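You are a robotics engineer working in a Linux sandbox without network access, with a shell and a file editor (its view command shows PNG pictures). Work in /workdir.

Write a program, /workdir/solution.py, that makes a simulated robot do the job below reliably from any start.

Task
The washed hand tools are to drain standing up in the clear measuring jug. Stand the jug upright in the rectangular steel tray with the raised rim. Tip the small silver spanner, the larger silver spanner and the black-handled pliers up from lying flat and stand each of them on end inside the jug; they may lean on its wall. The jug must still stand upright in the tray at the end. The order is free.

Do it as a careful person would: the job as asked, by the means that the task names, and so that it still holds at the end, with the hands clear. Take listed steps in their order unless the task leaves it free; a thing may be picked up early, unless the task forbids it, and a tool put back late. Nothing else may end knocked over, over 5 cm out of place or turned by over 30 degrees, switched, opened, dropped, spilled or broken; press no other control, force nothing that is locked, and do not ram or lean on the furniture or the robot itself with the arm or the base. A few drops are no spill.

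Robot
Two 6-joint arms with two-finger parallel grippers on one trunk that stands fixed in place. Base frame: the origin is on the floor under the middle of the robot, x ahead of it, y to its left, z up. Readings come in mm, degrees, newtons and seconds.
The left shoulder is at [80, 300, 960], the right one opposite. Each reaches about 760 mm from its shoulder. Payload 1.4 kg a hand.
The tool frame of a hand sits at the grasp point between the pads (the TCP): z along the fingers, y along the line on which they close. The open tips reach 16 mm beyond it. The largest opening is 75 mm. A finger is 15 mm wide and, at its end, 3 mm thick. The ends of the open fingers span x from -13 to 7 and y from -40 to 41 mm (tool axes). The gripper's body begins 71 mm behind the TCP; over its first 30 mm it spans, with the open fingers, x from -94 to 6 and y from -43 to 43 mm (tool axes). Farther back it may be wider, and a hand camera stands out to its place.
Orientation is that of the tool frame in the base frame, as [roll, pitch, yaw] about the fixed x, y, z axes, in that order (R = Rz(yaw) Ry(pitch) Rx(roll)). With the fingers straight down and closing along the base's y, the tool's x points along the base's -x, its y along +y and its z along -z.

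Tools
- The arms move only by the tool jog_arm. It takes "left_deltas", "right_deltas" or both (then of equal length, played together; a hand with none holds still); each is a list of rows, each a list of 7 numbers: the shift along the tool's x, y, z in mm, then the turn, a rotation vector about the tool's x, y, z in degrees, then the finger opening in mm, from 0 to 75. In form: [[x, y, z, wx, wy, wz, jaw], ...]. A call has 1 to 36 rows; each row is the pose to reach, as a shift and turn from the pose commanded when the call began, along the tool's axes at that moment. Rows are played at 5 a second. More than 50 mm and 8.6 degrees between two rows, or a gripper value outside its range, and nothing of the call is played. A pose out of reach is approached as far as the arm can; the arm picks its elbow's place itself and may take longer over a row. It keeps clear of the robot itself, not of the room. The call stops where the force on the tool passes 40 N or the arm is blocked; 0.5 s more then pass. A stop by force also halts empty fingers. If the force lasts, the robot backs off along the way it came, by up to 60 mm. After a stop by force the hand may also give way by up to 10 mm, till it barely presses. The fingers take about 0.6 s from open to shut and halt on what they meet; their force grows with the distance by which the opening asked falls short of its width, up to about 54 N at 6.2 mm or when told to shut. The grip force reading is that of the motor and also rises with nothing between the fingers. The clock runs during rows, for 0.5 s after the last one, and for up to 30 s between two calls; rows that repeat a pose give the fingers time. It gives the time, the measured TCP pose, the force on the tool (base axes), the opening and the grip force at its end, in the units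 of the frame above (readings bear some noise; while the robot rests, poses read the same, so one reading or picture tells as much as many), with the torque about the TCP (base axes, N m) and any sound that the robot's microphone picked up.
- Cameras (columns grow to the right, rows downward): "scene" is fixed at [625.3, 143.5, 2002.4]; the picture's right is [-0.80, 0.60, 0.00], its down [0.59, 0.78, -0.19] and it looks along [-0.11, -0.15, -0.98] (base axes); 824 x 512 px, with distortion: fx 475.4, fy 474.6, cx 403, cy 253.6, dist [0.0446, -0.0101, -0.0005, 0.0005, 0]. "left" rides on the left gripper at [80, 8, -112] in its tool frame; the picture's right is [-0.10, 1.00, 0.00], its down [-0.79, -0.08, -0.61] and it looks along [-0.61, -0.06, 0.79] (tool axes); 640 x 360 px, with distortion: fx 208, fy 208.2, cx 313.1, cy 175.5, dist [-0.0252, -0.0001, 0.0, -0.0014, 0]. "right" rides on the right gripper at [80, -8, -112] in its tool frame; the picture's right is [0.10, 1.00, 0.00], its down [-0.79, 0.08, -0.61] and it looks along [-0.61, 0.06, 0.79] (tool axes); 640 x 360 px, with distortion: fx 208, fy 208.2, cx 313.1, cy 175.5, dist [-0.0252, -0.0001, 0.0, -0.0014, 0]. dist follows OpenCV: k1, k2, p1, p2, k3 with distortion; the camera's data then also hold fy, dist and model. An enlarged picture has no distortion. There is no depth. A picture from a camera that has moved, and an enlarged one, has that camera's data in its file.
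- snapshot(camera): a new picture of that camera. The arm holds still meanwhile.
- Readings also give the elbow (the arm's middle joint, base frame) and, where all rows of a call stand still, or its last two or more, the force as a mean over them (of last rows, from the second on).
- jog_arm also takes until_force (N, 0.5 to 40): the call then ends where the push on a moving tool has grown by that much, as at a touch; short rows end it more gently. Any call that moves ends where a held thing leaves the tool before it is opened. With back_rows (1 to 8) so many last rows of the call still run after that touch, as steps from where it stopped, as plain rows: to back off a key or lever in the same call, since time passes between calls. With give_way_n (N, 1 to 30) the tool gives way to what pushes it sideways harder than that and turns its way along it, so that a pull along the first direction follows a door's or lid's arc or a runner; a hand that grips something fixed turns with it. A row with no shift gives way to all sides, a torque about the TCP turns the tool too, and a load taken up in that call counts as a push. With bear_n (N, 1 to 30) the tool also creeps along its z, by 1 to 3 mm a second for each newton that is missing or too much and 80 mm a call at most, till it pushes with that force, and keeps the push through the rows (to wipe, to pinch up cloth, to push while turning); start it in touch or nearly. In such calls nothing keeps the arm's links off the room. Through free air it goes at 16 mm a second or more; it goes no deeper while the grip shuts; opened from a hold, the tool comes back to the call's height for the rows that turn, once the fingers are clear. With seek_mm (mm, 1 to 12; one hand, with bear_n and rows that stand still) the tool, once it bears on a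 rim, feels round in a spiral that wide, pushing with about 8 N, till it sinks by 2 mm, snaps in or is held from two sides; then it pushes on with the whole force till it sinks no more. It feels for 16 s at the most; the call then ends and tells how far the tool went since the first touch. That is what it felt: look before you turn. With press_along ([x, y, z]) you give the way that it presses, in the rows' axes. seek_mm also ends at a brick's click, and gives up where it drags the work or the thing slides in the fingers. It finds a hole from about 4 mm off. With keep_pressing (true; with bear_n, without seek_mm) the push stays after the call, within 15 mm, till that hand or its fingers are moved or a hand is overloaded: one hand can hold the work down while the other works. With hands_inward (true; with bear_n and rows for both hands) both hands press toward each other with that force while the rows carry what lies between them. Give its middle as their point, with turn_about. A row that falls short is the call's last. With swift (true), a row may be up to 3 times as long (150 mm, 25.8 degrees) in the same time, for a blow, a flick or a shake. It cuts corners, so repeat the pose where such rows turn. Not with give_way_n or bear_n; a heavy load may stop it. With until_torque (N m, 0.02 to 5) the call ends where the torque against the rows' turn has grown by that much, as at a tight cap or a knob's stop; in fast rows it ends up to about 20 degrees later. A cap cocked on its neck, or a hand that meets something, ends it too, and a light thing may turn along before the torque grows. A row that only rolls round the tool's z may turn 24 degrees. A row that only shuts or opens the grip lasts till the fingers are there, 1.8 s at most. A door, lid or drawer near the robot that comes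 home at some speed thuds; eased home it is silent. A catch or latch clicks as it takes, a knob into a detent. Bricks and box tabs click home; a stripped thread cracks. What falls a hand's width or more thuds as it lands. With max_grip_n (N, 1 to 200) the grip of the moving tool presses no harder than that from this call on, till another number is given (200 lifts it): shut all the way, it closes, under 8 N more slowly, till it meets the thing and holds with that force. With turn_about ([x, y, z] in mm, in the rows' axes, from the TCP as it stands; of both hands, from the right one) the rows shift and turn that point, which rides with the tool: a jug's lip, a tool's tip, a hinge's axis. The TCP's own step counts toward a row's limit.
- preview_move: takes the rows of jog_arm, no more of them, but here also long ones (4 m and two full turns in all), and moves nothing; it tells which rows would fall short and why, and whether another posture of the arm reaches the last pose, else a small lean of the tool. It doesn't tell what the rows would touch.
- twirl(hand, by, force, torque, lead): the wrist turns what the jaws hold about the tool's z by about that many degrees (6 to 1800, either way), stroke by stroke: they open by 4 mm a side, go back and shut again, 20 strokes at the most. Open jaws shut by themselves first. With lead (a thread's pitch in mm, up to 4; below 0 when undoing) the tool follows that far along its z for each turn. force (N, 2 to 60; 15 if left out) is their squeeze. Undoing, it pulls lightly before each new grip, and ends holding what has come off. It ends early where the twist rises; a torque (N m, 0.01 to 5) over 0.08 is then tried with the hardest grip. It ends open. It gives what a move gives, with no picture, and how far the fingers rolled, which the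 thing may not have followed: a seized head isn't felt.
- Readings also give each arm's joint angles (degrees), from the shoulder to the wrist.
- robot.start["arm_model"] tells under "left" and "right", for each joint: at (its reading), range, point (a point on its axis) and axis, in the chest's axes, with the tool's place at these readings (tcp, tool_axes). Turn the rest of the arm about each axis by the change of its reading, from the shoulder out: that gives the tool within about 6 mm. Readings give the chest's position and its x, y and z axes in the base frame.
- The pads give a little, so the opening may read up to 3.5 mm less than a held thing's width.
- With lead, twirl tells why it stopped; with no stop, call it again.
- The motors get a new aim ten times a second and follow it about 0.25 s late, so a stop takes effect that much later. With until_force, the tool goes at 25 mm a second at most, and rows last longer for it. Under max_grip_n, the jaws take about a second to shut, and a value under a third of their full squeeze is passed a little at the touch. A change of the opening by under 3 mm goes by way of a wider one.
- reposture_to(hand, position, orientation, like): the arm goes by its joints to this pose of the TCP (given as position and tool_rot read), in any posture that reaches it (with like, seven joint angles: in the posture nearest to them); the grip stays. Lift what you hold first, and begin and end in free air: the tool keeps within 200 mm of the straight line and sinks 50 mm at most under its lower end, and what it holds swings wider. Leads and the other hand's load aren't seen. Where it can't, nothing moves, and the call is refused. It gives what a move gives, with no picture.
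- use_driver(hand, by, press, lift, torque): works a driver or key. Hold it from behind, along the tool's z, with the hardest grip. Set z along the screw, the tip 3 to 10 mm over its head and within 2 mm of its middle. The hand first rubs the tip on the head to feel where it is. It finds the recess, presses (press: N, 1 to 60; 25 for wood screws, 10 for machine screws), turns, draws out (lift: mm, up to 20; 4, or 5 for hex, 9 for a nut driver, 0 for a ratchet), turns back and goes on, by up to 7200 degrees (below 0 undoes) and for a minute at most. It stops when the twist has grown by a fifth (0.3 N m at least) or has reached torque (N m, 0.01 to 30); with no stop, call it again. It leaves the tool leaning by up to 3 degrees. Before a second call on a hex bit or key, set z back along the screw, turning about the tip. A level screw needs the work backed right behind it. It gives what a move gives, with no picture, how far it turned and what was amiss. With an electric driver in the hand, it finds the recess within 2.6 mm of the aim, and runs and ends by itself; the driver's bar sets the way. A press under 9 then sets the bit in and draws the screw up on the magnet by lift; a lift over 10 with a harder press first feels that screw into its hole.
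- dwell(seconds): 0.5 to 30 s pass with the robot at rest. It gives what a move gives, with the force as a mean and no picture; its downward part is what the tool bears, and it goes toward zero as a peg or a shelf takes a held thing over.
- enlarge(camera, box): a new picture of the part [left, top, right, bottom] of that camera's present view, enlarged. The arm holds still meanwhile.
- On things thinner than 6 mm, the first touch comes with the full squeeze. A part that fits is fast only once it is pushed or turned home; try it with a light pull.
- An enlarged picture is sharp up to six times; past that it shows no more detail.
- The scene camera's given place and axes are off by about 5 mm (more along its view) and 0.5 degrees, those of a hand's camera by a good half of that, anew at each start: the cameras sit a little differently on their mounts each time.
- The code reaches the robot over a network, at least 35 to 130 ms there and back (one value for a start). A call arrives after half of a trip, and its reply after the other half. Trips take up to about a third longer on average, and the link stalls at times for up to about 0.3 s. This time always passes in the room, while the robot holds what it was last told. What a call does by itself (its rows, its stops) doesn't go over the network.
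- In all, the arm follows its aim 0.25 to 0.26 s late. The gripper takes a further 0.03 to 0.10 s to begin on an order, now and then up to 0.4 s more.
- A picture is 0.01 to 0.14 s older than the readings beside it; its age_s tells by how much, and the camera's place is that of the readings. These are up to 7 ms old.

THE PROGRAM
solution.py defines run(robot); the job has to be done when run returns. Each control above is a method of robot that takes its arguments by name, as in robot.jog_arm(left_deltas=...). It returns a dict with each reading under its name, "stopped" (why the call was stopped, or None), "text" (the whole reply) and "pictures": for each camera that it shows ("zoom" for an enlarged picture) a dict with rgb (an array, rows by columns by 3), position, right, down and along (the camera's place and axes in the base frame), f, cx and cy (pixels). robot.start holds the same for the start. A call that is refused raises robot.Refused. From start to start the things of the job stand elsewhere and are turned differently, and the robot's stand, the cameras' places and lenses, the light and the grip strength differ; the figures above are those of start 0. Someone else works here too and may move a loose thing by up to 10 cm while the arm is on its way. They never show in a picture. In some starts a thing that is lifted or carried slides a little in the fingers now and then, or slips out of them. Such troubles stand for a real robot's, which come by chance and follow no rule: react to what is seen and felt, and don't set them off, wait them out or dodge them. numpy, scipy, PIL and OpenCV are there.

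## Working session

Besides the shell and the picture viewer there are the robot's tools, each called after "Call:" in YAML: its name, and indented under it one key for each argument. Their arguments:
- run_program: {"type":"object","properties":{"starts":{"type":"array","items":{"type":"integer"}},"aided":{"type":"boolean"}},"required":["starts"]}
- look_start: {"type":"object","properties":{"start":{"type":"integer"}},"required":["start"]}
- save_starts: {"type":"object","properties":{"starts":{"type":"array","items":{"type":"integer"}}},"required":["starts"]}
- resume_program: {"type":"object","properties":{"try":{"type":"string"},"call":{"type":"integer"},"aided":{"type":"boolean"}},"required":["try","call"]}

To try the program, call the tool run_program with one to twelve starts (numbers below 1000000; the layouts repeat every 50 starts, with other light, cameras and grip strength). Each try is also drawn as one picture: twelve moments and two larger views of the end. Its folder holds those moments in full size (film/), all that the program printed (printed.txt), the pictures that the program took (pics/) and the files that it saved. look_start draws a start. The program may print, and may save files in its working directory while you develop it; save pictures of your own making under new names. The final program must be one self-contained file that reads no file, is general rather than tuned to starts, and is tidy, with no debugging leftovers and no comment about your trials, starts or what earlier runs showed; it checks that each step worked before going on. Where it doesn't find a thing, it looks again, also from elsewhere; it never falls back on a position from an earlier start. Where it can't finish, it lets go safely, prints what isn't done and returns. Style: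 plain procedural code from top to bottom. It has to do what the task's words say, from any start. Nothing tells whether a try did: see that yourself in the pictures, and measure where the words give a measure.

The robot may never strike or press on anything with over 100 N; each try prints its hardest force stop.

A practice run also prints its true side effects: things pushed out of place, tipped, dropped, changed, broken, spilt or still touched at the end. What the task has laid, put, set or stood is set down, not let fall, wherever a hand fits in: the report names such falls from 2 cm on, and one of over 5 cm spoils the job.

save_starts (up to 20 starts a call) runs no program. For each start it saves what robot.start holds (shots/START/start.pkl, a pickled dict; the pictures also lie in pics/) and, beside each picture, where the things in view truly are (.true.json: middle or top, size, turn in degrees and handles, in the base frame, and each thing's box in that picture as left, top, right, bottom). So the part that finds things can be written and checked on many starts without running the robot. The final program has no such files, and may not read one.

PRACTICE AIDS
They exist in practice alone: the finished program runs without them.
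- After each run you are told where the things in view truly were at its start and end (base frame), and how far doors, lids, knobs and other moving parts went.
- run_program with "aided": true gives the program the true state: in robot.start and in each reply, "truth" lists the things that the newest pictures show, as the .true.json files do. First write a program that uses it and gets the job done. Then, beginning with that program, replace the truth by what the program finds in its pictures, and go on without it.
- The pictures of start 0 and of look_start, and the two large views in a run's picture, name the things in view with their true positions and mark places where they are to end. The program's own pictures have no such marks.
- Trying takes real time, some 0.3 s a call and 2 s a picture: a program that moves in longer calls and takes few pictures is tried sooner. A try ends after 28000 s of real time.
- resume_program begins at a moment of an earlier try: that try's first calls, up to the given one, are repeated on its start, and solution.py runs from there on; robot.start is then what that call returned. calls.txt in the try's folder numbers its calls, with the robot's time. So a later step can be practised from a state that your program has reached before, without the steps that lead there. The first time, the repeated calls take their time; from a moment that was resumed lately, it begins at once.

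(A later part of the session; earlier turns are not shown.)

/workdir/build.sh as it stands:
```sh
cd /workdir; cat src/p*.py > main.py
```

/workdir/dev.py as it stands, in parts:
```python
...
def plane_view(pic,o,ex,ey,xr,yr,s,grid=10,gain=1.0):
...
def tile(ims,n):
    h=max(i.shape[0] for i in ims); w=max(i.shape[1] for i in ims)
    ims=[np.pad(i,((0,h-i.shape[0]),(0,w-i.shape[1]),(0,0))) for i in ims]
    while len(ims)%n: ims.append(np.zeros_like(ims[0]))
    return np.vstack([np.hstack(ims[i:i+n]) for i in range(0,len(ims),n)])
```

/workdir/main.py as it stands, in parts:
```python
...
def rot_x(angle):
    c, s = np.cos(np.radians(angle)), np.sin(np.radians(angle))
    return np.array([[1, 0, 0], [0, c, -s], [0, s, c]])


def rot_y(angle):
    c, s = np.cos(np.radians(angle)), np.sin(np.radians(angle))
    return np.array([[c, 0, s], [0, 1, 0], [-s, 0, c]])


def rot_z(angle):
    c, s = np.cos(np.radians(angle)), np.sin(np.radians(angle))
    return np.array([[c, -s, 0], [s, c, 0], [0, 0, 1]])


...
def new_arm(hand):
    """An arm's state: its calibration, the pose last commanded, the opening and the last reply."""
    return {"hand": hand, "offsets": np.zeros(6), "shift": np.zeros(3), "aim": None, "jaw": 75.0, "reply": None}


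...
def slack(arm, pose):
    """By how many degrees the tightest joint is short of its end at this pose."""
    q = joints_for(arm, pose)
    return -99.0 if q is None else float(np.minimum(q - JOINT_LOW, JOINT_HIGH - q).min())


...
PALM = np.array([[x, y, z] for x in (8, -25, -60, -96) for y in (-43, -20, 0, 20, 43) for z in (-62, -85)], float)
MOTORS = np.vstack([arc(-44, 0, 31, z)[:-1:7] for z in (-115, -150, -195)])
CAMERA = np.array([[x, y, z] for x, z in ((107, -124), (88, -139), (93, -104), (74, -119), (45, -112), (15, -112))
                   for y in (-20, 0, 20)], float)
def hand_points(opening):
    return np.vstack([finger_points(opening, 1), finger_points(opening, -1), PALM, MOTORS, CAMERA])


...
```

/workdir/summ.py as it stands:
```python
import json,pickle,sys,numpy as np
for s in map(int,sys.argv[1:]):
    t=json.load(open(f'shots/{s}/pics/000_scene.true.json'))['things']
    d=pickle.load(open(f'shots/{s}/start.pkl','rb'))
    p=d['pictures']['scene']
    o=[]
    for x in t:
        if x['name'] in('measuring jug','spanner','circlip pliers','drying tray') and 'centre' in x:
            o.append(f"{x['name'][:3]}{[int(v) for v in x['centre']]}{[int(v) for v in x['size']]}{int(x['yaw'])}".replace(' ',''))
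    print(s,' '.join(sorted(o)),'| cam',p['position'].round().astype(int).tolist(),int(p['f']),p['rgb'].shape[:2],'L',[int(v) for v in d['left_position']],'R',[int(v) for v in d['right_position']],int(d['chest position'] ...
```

View /workdir/start0/pics/000_scene.png

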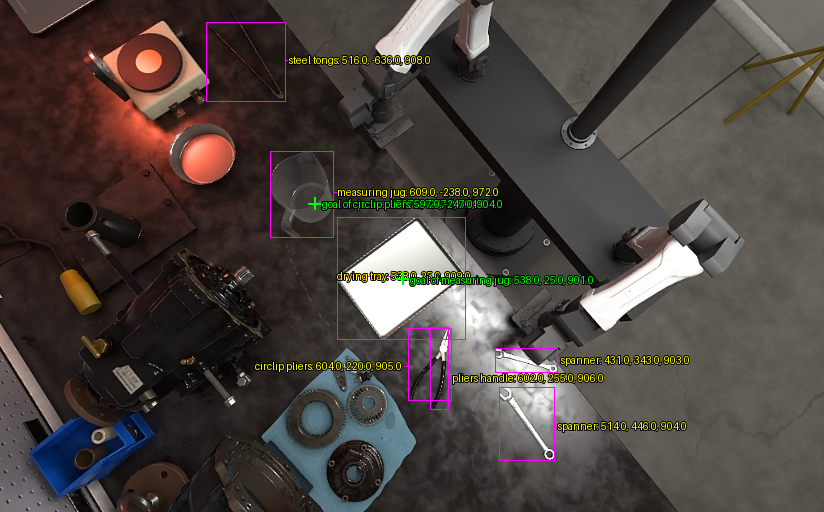

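```bash
cd /workdir && python3 summ.py $(seq 0 19) | cut -d'|' -f1; ls runs/008_start16 runs/008_start16/film runs/008_start16/pics | head -70; cat runs/008_start16/log.txt | head -60
```

```text
0 cir[604,220,905][180,54,14]-144 dry[538,25,909][240,180,18]-180 mea[609,-238,972][173,120,145]36 spa[431,343,903][141,23,7]-52 spa[514,446,904][174,30,9]-92 
1 cir[614,372,905][180,54,14]77 dry[495,66,909][240,180,18]104 mea[477,-386,972][173,120,145]167 spa[429,489,903][141,23,7]-80 spa[439,332,903][174,30,9]-5 
2 cir[631,347,905][180,54,14]71 dry[536,-76,909][240,180,18]-130 mea[477,-470,972][173,120,145]-61 spa[439,290,903][141,23,7]-41 spa[530,250,904][174,30,9]-90 
3 cir[724,162,905][180,54,14]84 mea[546,-357,972][173,120,145]-99 spa[512,139,903][141,23,7]-125 spa[594,333,904][174,30,9]-82 
4 cir[626,245,905][180,54,14]67 dry[540,-13,909][240,180,18]-4 mea[539,-471,972][173,120,145]-23 spa[449,369,903][141,23,7]-95 spa[524,206,904][174,30,9]81 
5 cir[572,312,905][180,54,14]101 dry[437,-6,909][240,180,18]-4 mea[531,-292,972][173,120,145]148 spa[382,266,903][141,23,7]-22 spa[490,261,904][174,30,9]83 
6 cir[582,475,905][180,54,14]62 dry[458,30,909][240,180,18]59 mea[548,-274,972][173,120,145]-45 spa[432,326,904][174,30,9]82 spa[528,293,903][141,23,7]94 
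7 cir[616,329,905][180,54,14]103 dry[527,67,909][240,180,18]138 mea[513,-264,972][173,120,145]86 spa[423,445,903][141,23,7]-53 spa[524,435,904][174,30,9]-91 
8 cir[700,250,905][180,54,14]-90 dry[573,-16,909][240,180,18]116 mea[707,-371,972][173,120,145]145 spa[510,298,903][141,23,7]-70 spa[620,290,904][174,30,9]-77 
9 cir[704,311,905][180,54,14]-85 dry[652,22,909][240,180,18]110 mea[543,-331,972][173,120,145]-68 spa[573,326,903][141,23,7]91 spa[630,350,904][174,30,9]-90 
10 cir[721,395,905][180,54,14]100 dry[625,28,909][240,180,18]-153 mea[544,-266,972][173,120,145]68 spa[535,327,903][141,23,7]-68 spa[650,377,904][174,30,9]-90 
11 cir[624,274,905][180,54,14]-70 dry[478,0,909][240,180,18]69 mea[465,-368,972][173,120,145]-48 spa[483,345,903][141,23,7]87 spa[536,284,904][174,30,9]92 
12 cir[616,485,905][180,54,14]-90 dry[560,101,909][240,180,18]-101 mea[520,-276,972][173,120,145]-21 spa[421,448,903][141,23,7]142 spa[602,322,904][174,30,9]23 
13 cir[634,324,905][180,54,14]59 dry[508,61,909][240,180,18]-44 mea[572,-261,972][173,120,145]80 spa[430,292,903][141,23,7]-171 spa[448,423,904][174,30,9]118 
14 cir[606,307,905][180,54,14]96 dry[471,28,909][240,180,18]-11 mea[497,-353,972][173,120,145]-34 spa[430,352,903][141,23,7]-160 spa[537,257,904][174,30,9]-87 
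15 cir[600,350,905][180,54,14]-90 dry[493,4,909][240,180,18]-138 mea[460,-371,972][173,120,145]137 spa[442,462,903][141,23,7]86 spa[463,234,904][174,30,9]12 
16 cir[561,455,905][180,54,14]-95 dry[480,45,909][240,180,18]-153 mea[559,-272,972][173,120,145]176 spa[384,437,903][141,23,7]84 spa[470,373,904][174,30,9]-84 
17 cir[600,250,905][180,54,14]-90 dry[535,-64,909][240,180,18]123 mea[603,-394,972][173,120,145]174 spa[435,221,903][141,23,7]66 spa[518,302,904][174,30,9]-92 
18 cir[620,380,905][180,54,14]97 dry[494,28,909][240,180,18]160 mea[526,-238,972][173,120,145]58 spa[406,431,903][141,23,7]-69 spa[537,328,904][174,30,9]-87 
19 cir[726,241,905][180,54,14]78 dry[587,-60,909][240,180,18]-31 mea[591,-380,972][173,120,145]-30 spa[498,332,903][141,23,7]79 spa[597,254,904][174,30,9]54 
runs/008_start16:
calls.txt
film
film.png
log.txt
pics
printed.txt
solution.py

runs/008_start16/film:
00_0s.png
01_16s.png
02_26s.png
03_42s.png
04_50s.png
05_65s.png
06_76s.png
07_89s.png
08_100s.png
09_116s.png
10_124s.png
11_144s.png

runs/008_start16/pics:
000_left.json
000_left.png
000_right.json
000_right.png
000_scene.json
000_scene.png
003_scene.json
003_scene.png
013_zoom.json
013_zoom.png
015_left.json
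015_left.png
021_scene.json
021_scene.png
030_zoom.json
030_zoom.png
032_left.json
032_left.png
038_scene.json
038_scene.png
047_zoom.json
047_zoom.png
049_left.json
049_left.png
055_scene.json
055_scene.png
063_zoom.json
063_zoom.png
066_left.json
066_left.png
072_scene.json
072_scene.png
081_zoom.json
081_zoom.png
083_left.json
083_left.png
089_scene.json
089_scene.png
097_zoom.json
097_zoom.png
100_left.json
100_left.png
106_scene.json
106_scene.png
114_zoom.json
114_zoom.png
===== large 1 25 0 [470.0, 373.0, 904.0] -84.0 p [475.7 318.9 916.6]
hover l t 9.5  pos [474.6 318.9 948.7] err [-1.1 -0.   2.1] [-0.4 -0.4  0.2] F [-4.5, 1.2, -0.5] w 36.0 0.1 
dz8 l t 11.0  pos [475.8 318.5 929.5] err [ 0.1 -0.4  4.9] [-0.5 -0.8  0.2] F [-0.4, 0.9, 2.0] w 36.0 0.0 
dz0 l t 12.2  pos [475.9 318.5 922.2] err [ 0.2 -0.4  5.6] [-0.5 -0.8  0.3] F [-0.2, 0.4, 0.7] w 36.0 0.1 
dz-8 l t 13.3  pos [476.2 319.6 921.8] err [ 0.5  0.7 13.2] [ 0.5 -0.9 -0.1] F [4.3, -2.3, 5.4] w 36.0 0.1 
dz-16 l t 14.5  pos [476.2 318.6 921.3] err [ 0.5 -0.3 20.7] [ 1.9 -1.1 -0.8] F [4.9, -3.8, 8.9] w 36.0 0.0 
shut l t 16.0  pos [474.5 319.8 921.3] err [-1.2  0.9 20.7] [ 1.9 -0.6 -0.6] F [-0.7, -2.2, 6.5] w 17.7 59.9 
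lift l t 18.2  pos [475.  318.1 943. ] err [-0.7 -0.8 -3.6] [0.2 0.3 0.1] F [-2.6, 0.6, -2.2] w 17.2 59.4 
([470.0, 371.0, 922.0], -84.0, 1, [916.0, 929.0])
===== large 1 25 10 [472.0, 371.0, 904.0] -84.0 p [475.2 316.7 917.9]
hover l t 29.1  pos [473.6 317.  949. ] err [-1.6  0.3  1.1] [-0.7 -0.3  0.3] F [-5.9, 3.0, -1.7] w 36.6 0.1 
dz8 l t 30.6  pos [475.8 316.8 930.6] err [0.6 0.1 4.7] [-0.8 -0.5  0.2] F [-0.5, 0.1, 0.5] w 36.6 0.0 
dz0 l t 31.8  pos [475.8 316.2 922.9] err [ 0.6 -0.5  5. ] [-0.8 -0.6  0.2] F [0.1, 0.0, 2.0] w 36.6 0.1 
dz-8 l t 32.9  pos [475.9 317.5 922.6] err [ 0.7  0.8 12.7] [ 0.4 -0.8 -0. ] F [1.6, -1.6, 5.2] w 36.2 0.1 
dz-16 l t 34.1  pos [476.  317.2 922.5] err [ 0.8  0.5 20.6] [ 1.4 -1.1 -0.4] F [-3.3, -2.0, 7.1] w 36.6 0.3 
shut l t 35.6  pos [477.4 318.7 922. ] err [ 2.2  2.  20.1] [ 2.  -1.7 -0.3] F [-0.4, -0.7, 6.2] w 0.3 40.5 
lift l t 37.9  pos [474.7 317.3 943.6] err [-0.5  0.6 -4.3] [ 0.9  0.5 -0.2] F [0.2, -0.9, -1.9] w 0.3 40.5 
([478.0, 374.0, 904.0], -79.0, 1, [898.0, 909.0])
===== large 1 25 18 [478.0, 374.0, 904.0] -79.0 p [483.6 319.7 918.6]
hover l t 48.7  pos [482.7 320.  949.4] err [-0.9  0.3  0.8] [-0.4 -0.2  0.5] F [-9.9, 2.9, -2.6] w 36.0 0.0 
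dz8 l t 50.3  pos [484.  319.5 931.5] err [ 0.4 -0.2  4.9] [-0.5 -0.6  0.2] F [-0.4, 1.0, 1.5] w 36.0 0.1 
dz0 l t 51.4  pos [484.2 319.6 924.2] err [ 0.6 -0.1  5.6] [-0.4 -0.6  0.2] F [0.6, 0.2, 2.8] w 36.0 0.1 
dz-8 l t 52.6  pos [484.1 320.2 924. ] err [ 0.5  0.5 13.4] [ 0.6 -0.9  0. ] F [0.9, -1.6, 4.6] w 36.0 0.2 
dz-16 l t 53.7  pos [484.1 320.  923.7] err [ 0.5  0.3 21.1] [ 1.7 -1.3 -0.2] F [1.2, -3.1, 8.5] w 36.0 0.0 
shut l t 55.3  pos [485.  320.2 916.6] err [ 1.4  0.5 14. ] [ 0.8 -1.6 -0.2] F [-1.7, -0.4, 4.4] w 0.2 46.2 
lift l t 57.5  pos [482.1 320.9 941.2] err [-1.5  1.2 -7.4] [ 0.9  1.  -0.1] F [0.5, 0.4, -2.4] w 0.2 45.6 
([486.0, 376.0, 904.0], -75.0, 1, [898.0, 909.0])
===== large 1 10 26 [486.0, 376.0, 904.0] -75.0 p [491.9 324.9 918.9]
hover l t 67.7  pos [491.8 324.4 954.2] err [-0.1 -0.5  5.3] [-0.5 -0.8  0.4] F [0.3, 0.2, 2.1] w 36.1 0.1 
dz8 l t 69.2  pos [492.4 324.4 931.5] err [ 0.5 -0.5  4.6] [-0.5 -0.8  0.4] F [0.9, 0.0, 1.8] w 36.1 0.0 
dz0 l t 70.4  pos [492.3 324.1 923.3] err [ 0.4 -0.8  4.4] [-0.5 -0.6  0.3] F [-0.7, 0.4, 1.7] w 36.1 0.1 
dz-8 l t 71.6  pos [492.6 324.6 919.9] err [ 0.7 -0.3  9. ] [-0.4 -0.8  0.4] F [0.1, -0.7, 3.5] w 36.1 0.2 
dz-16 l t 72.7  pos [492.7 325.4 919.8] err [ 0.8  0.5 16.9] [ 0.5 -1.   0.3] F [0.8, -2.0, 7.8] w 36.1 0.2 
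shut l t 74.3  pos [491.4 325.1 913.8] err [-0.5  0.2 10.9] [ 0.7 -0.9  0.2] F [-2.2, -0.8, 3.2] w 0.1 45.5 
lift l t 76.5  pos [490.5 325.5 942. ] err [-1.4  0.6 -6.9] [0.6 0.7 0.1] F [-0.8, -0.4, -1.7] w 0.1 46.2 
([491.0, 378.0, 904.0], -71.0, 1, [898.0, 909.0])
===== small 0 25 0 [384.0, 437.0, 903.0] 84.0 p [378.7 386.9 916.6]
hover l t 87.2  pos [379.1 386.9 949.2] err [ 0.4 -0.   2.6] [-0.4 -1.   0.5] F [-1.2, 1.7, 1.6] w 36.1 0.1 
dz8 l t 88.7  pos [379.1 386.7 927.5] err [ 0.4 -0.2  2.9] [-0.4 -0.8  0.5] F [-0.1, -0.4, 2.2] w 36.1 0.1 
dz0 l t 89.9  pos [379.2 386.8 919.2] err [ 0.5 -0.1  2.6] [-0.4 -0.8  0.5] F [2.2, 0.4, 0.7] w 36.1 0.0 
dz-8 l t 91.0  pos [379.2 387.5 918.7] err [ 0.5  0.6 10.1] [ 0.5 -0.9  0.2] F [0.0, -1.5, 5.7] w 36.1 0.1 
dz-16 l t 92.2  pos [379.2 387.6 918.5] err [ 0.5  0.7 17.9] [ 1.4 -1.  -0.1] F [-0.1, -3.4, 10.9] w 36.0 0.3 
shut l t 93.7  pos [377.8 390.8 917.8] err [-0.9  3.9 17.2] [ 2.2 -0.6  0.1] F [-1.2, -1.3, 7.8] w 13.2 60.3 
lift l t 95.9  pos [376.7 387.4 941.3] err [-2.   0.5 -5.3] [0.4 0.9 0.1] F [0.4, -0.7, -3.2] w 13.2 59.6 
([384.0, 437.0, 925.0], 81.0, 2, [918.0, 931.0])
===== small 0 25 10 [387.0, 436.0, 903.0] 81.0 p [376.6 386.6 917.9]
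hover l t 107.4  pos [377.5 386.8 947. ] err [ 0.9  0.2 -0.9] [-0.5  0.   0.5] F [5.1, -0.4, 2.4] w 36.3 0.0 
dz8 l t 109.0  pos [376.7 386.8 929. ] err [0.1 0.2 3.1] [-0.4 -0.5  0.4] F [-0.3, -0.4, 1.4] w 36.3 0.1 
dz0 l t 110.1  pos [376.7 386.9 921.2] err [0.1 0.3 3.3] [-0.4 -0.5  0.4] F [0.4, 0.2, 1.7] w 36.3 0.0 
dz-8 l t 111.3  pos [376.4 387.5 918.9] err [-0.2  0.9  9. ] [ 0.3 -0.7  0.3] F [-0.7, -0.7, 5.6] w 36.3 0.2 
dz-16 l t 112.4  pos [376.6 387.4 918.7] err [-0.   0.8 16.8] [ 1.3 -0.9  0.1] F [-3.8, -3.6, 11.3] w 36.4 0.4 
shut l t 114.0  pos [381.5 390.2 916.9] err [ 4.9  3.6 15. ] [ 1.8 -2.4  0.7] F [-0.2, -1.1, 5.9] w 0.0 43.8 
lift l t 116.2  pos [375.  387.7 944.8] err [-1.6  1.1 -3.1] [0.5 0.4 0.3] F [-0.2, -0.7, -2.4] w 0.0 42.6 
([401.0, 438.0, 903.0], 78.0, 1, [899.0, 908.0])
===== small 0 25 18 [401.0, 438.0, 903.0] 78.0 p [385.7 389.7 918.6]
hover l t 127.7  pos [386.3 390.  946.8] err [ 0.6  0.3 -1.8] [-0.4  0.6  0.2] F [3.4, 0.4, -0.3] w 35.9 0.1 
dz8 l t 129.2  pos [386.4 390.2 929.7] err [0.7 0.5 3.1] [-0.4 -0.2  0.3] F [1.9, 0.5, 1.2] w 35.9 0.0 
dz0 l t 130.4  pos [386.3 390.1 921.2] err [0.6 0.4 2.6] [-0.4 -0.2  0.3] F [0.3, 0.5, 0.8] w 35.9 0.0 
dz-8 l t 131.5  pos [386.4 390.4 917.9] err [0.7 0.7 7.3] [ 0.2 -0.4  0.4] F [-1.1, 0.1, 4.6] w 35.9 0.2 
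dz-16 l t 132.7  pos [386.9 390.8 917.6] err [ 1.2  1.1 15. ] [ 1.2 -1.1  0.3] F [-4.2, -4.2, 9.4] w 35.9 0.3 
```

View /workdir/runs/008_start16/film.png

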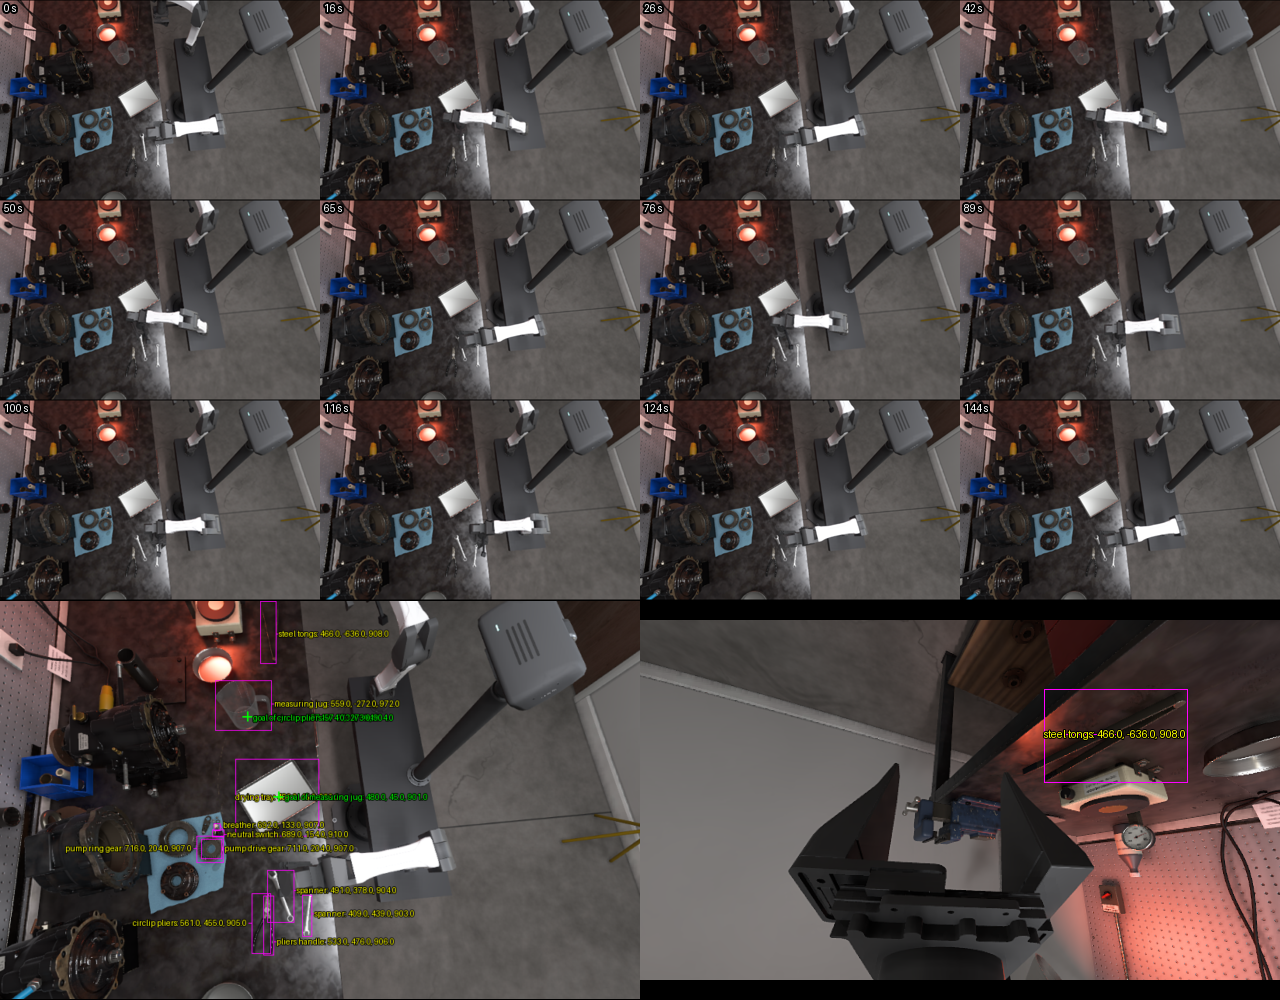

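```bash
cd /workdir && sh build.sh && cat > t_reach.py <<'E'
from main import *
arm=new_arm('left')
def R_(head,a,b): return rot_z(head)@rot_x(b)@rot_y(-a)@rot_x(180)
def reach(head,a,b,m=3):
    R=R_(head,a,b); ok=[r for r in range(250,800,5) if slack(arm,(np.array([60+r,300,901])-R@[0,0,16],R))>m]
    low=(hand_points(30)@R.T)[:,2]; tip=(np.array([0,0,16])@R.T)[2]; body=(np.vstack([PALM,MOTORS,CAMERA])@R.T)[:,2].min()-tip
    return (ok[0],ok[-1],int(body)) if ok else None
for head in (180,160,140,120):
    print('rake',head,[(t,reach(head,-t,0)) for t in (20,30,35,40,45)])
for head in (60,75,90,105,120):
  for a in (10,25):
    print('side',head,a,[(b,reach(head,a,-b) if 0 else reach(head,a,b)) for b in (0,20,30,40,50,55)])
E
python3 t_reach.py
cat > t_plan.py <<'E'
from dev import *
import glob
ims=[]
for f in ['runs/009_start54','runs/006_start9','runs/009_start66']:
    d=pickle.load(open(f+'/data.pkl','rb'))
    ims.append(plane_view(d['scene'],[0,0,900],[0,-1,0],[1,0,0],(-1000,1000),(200,1100),0.6,grid=100,gain=1.8))
cv2.imwrite('pics/plan_a.png',tile(ims[:2],1))
E
python3 t_plan.py
```

```text
rake 180 [(20, (250, 540, 70)), (30, (250, 590, 57)), (35, (250, 610, 44)), (40, (250, 635, 32)), (45, (250, 660, 19))]
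rake 160 [(20, (250, 535, 70)), (30, (250, 580, 57)), (35, (250, 605, 44)), (40, (250, 625, 32)), (45, (250, 650, 19))]
rake 140 [(20, (250, 525, 70)), (30, (250, 565, 57)), (35, (250, 585, 44)), (40, (250, 600, 32)), (45, (250, 620, 19))]
rake 120 [(20, (250, 515, 70)), (30, (250, 535, 57)), (35, (250, 550, 44)), (40, (250, 560, 32)), (45, (250, 570, 19))]
side 60 10 [(0, (250, 530, 60)), (20, (250, 385, 41)), (30, (250, 285, 30)), (40, None), (50, None), (55, None)]
side 60 25 [(0, (250, 565, 30)), (20, (250, 450, 13)), (30, (250, 360, 4)), (40, None), (50, None), (55, None)]
side 75 10 [(0, (250, 505, 60)), (20, (250, 340, 41)), (30, None), (40, None), (50, None), (55, None)]
side 75 25 [(0, (250, 520, 30)), (20, (250, 370, 13)), (30, (250, 260, 4)), (40, None), (50, None), (55, None)]
side 90 10 [(0, (250, 475, 60)), (20, (250, 305, 41)), (30, None), (40, None), (50, None), (55, None)]
side 90 25 [(0, (250, 465, 30)), (20, (250, 295, 13)), (30, None), (40, None), (50, None), (55, None)]
side 105 10 [(0, (250, 445, 60)), (20, (250, 285, 41)), (30, None), (40, None), (50, None), (55, None)]
side 105 25 [(0, (250, 405, 30)), (20, None), (30, None), (40, None), (50, None), (55, None)]
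side 120 10 [(0, (250, 415, 60)), (20, (250, 275, 41)), (30, None), (40, None), (50, None), (55, None)]
side 120 25 [(0, (250, 345, 30)), (20, None), (30, None), (40, None), (50, None), (55, None)]
```

View /workdir/pics/plan_a.png

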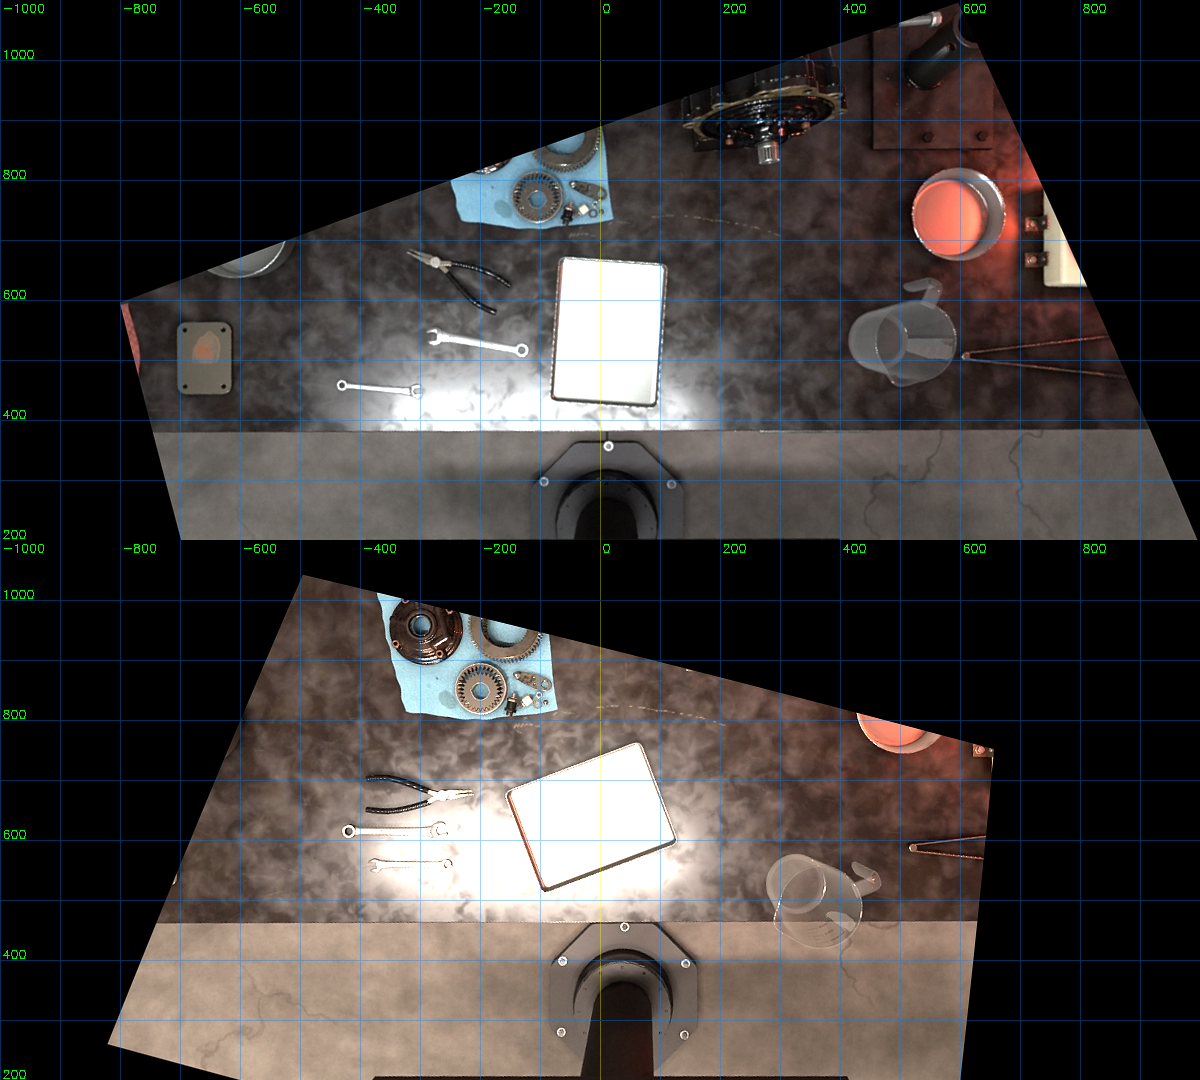

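```bash
cd /workdir && cat >> t_reach.py <<'E'
print()
for head in (60,75,90,105,120):
  for a in (0,10,20):
    print('side',head,a,[(b,reach(head,a,-b)[1:] if reach(head,a,-b) else None) for b in (0,20,30,40,45,50)])
E
python3 t_reach.py | tail -15
```

```text
side 60 0 [(0, (455, 78)), (20, None), (30, None), (40, None), (45, (695, 24)), (50, (715, 17))]
side 60 10 [(0, (530, 60)), (20, (620, 41)), (30, (660, 30)), (40, (695, 18)), (45, (715, 12)), (50, (730, 5))]
side 60 20 [(0, (555, 40)), (20, (635, 23)), (30, (675, 13)), (40, (710, 3)), (45, (725, -1)), (50, (740, -6))]
side 75 0 [(0, (485, 78)), (20, (595, 58)), (30, (640, 46)), (40, (685, 32)), (45, (705, 24)), (50, (725, 17))]
side 75 10 [(0, (505, 60)), (20, (605, 41)), (30, (645, 30)), (40, (690, 18)), (45, (710, 12)), (50, (725, 5))]
side 75 20 [(0, (515, 40)), (20, (605, 23)), (30, (650, 13)), (40, (685, 3)), (45, (705, -1)), (50, (720, -6))]
side 90 0 [(0, (475, 78)), (20, (585, 58)), (30, (630, 46)), (40, (675, 32)), (45, (695, 24)), (50, (715, 17))]
side 90 10 [(0, (475, 60)), (20, (580, 41)), (30, (625, 30)), (40, (665, 18)), (45, (685, 12)), (50, (705, 5))]
side 90 20 [(0, (470, 40)), (20, (570, 23)), (30, (610, 13)), (40, (655, 3)), (45, (670, -1)), (50, (690, -6))]
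side 105 0 [(0, (465, 78)), (20, (570, 58)), (30, (615, 46)), (40, (655, 32)), (45, (675, 24)), (50, (695, 17))]
side 105 10 [(0, (445, 60)), (20, (550, 41)), (30, (590, 30)), (40, (635, 18)), (45, (650, 12)), (50, (670, 5))]
side 105 20 [(0, (420, 40)), (20, (530, 23)), (30, (570, 13)), (40, (605, 3)), (45, (625, -1)), (50, (640, -6))]
side 120 0 [(0, (455, 78)), (20, (545, 58)), (30, (585, 46)), (40, (625, 32)), (45, (640, 24)), (50, (660, 17))]
side 120 10 [(0, (415, 60)), (20, (515, 41)), (30, (555, 30)), (40, (590, 18)), (45, (605, 12)), (50, (620, 5))]
side 120 20 [(0, (375, 40)), (20, (480, 23)), (30, (520, 13)), (40, (550, 3)), (45, (565, -1)), (50, (580, -6))]
```

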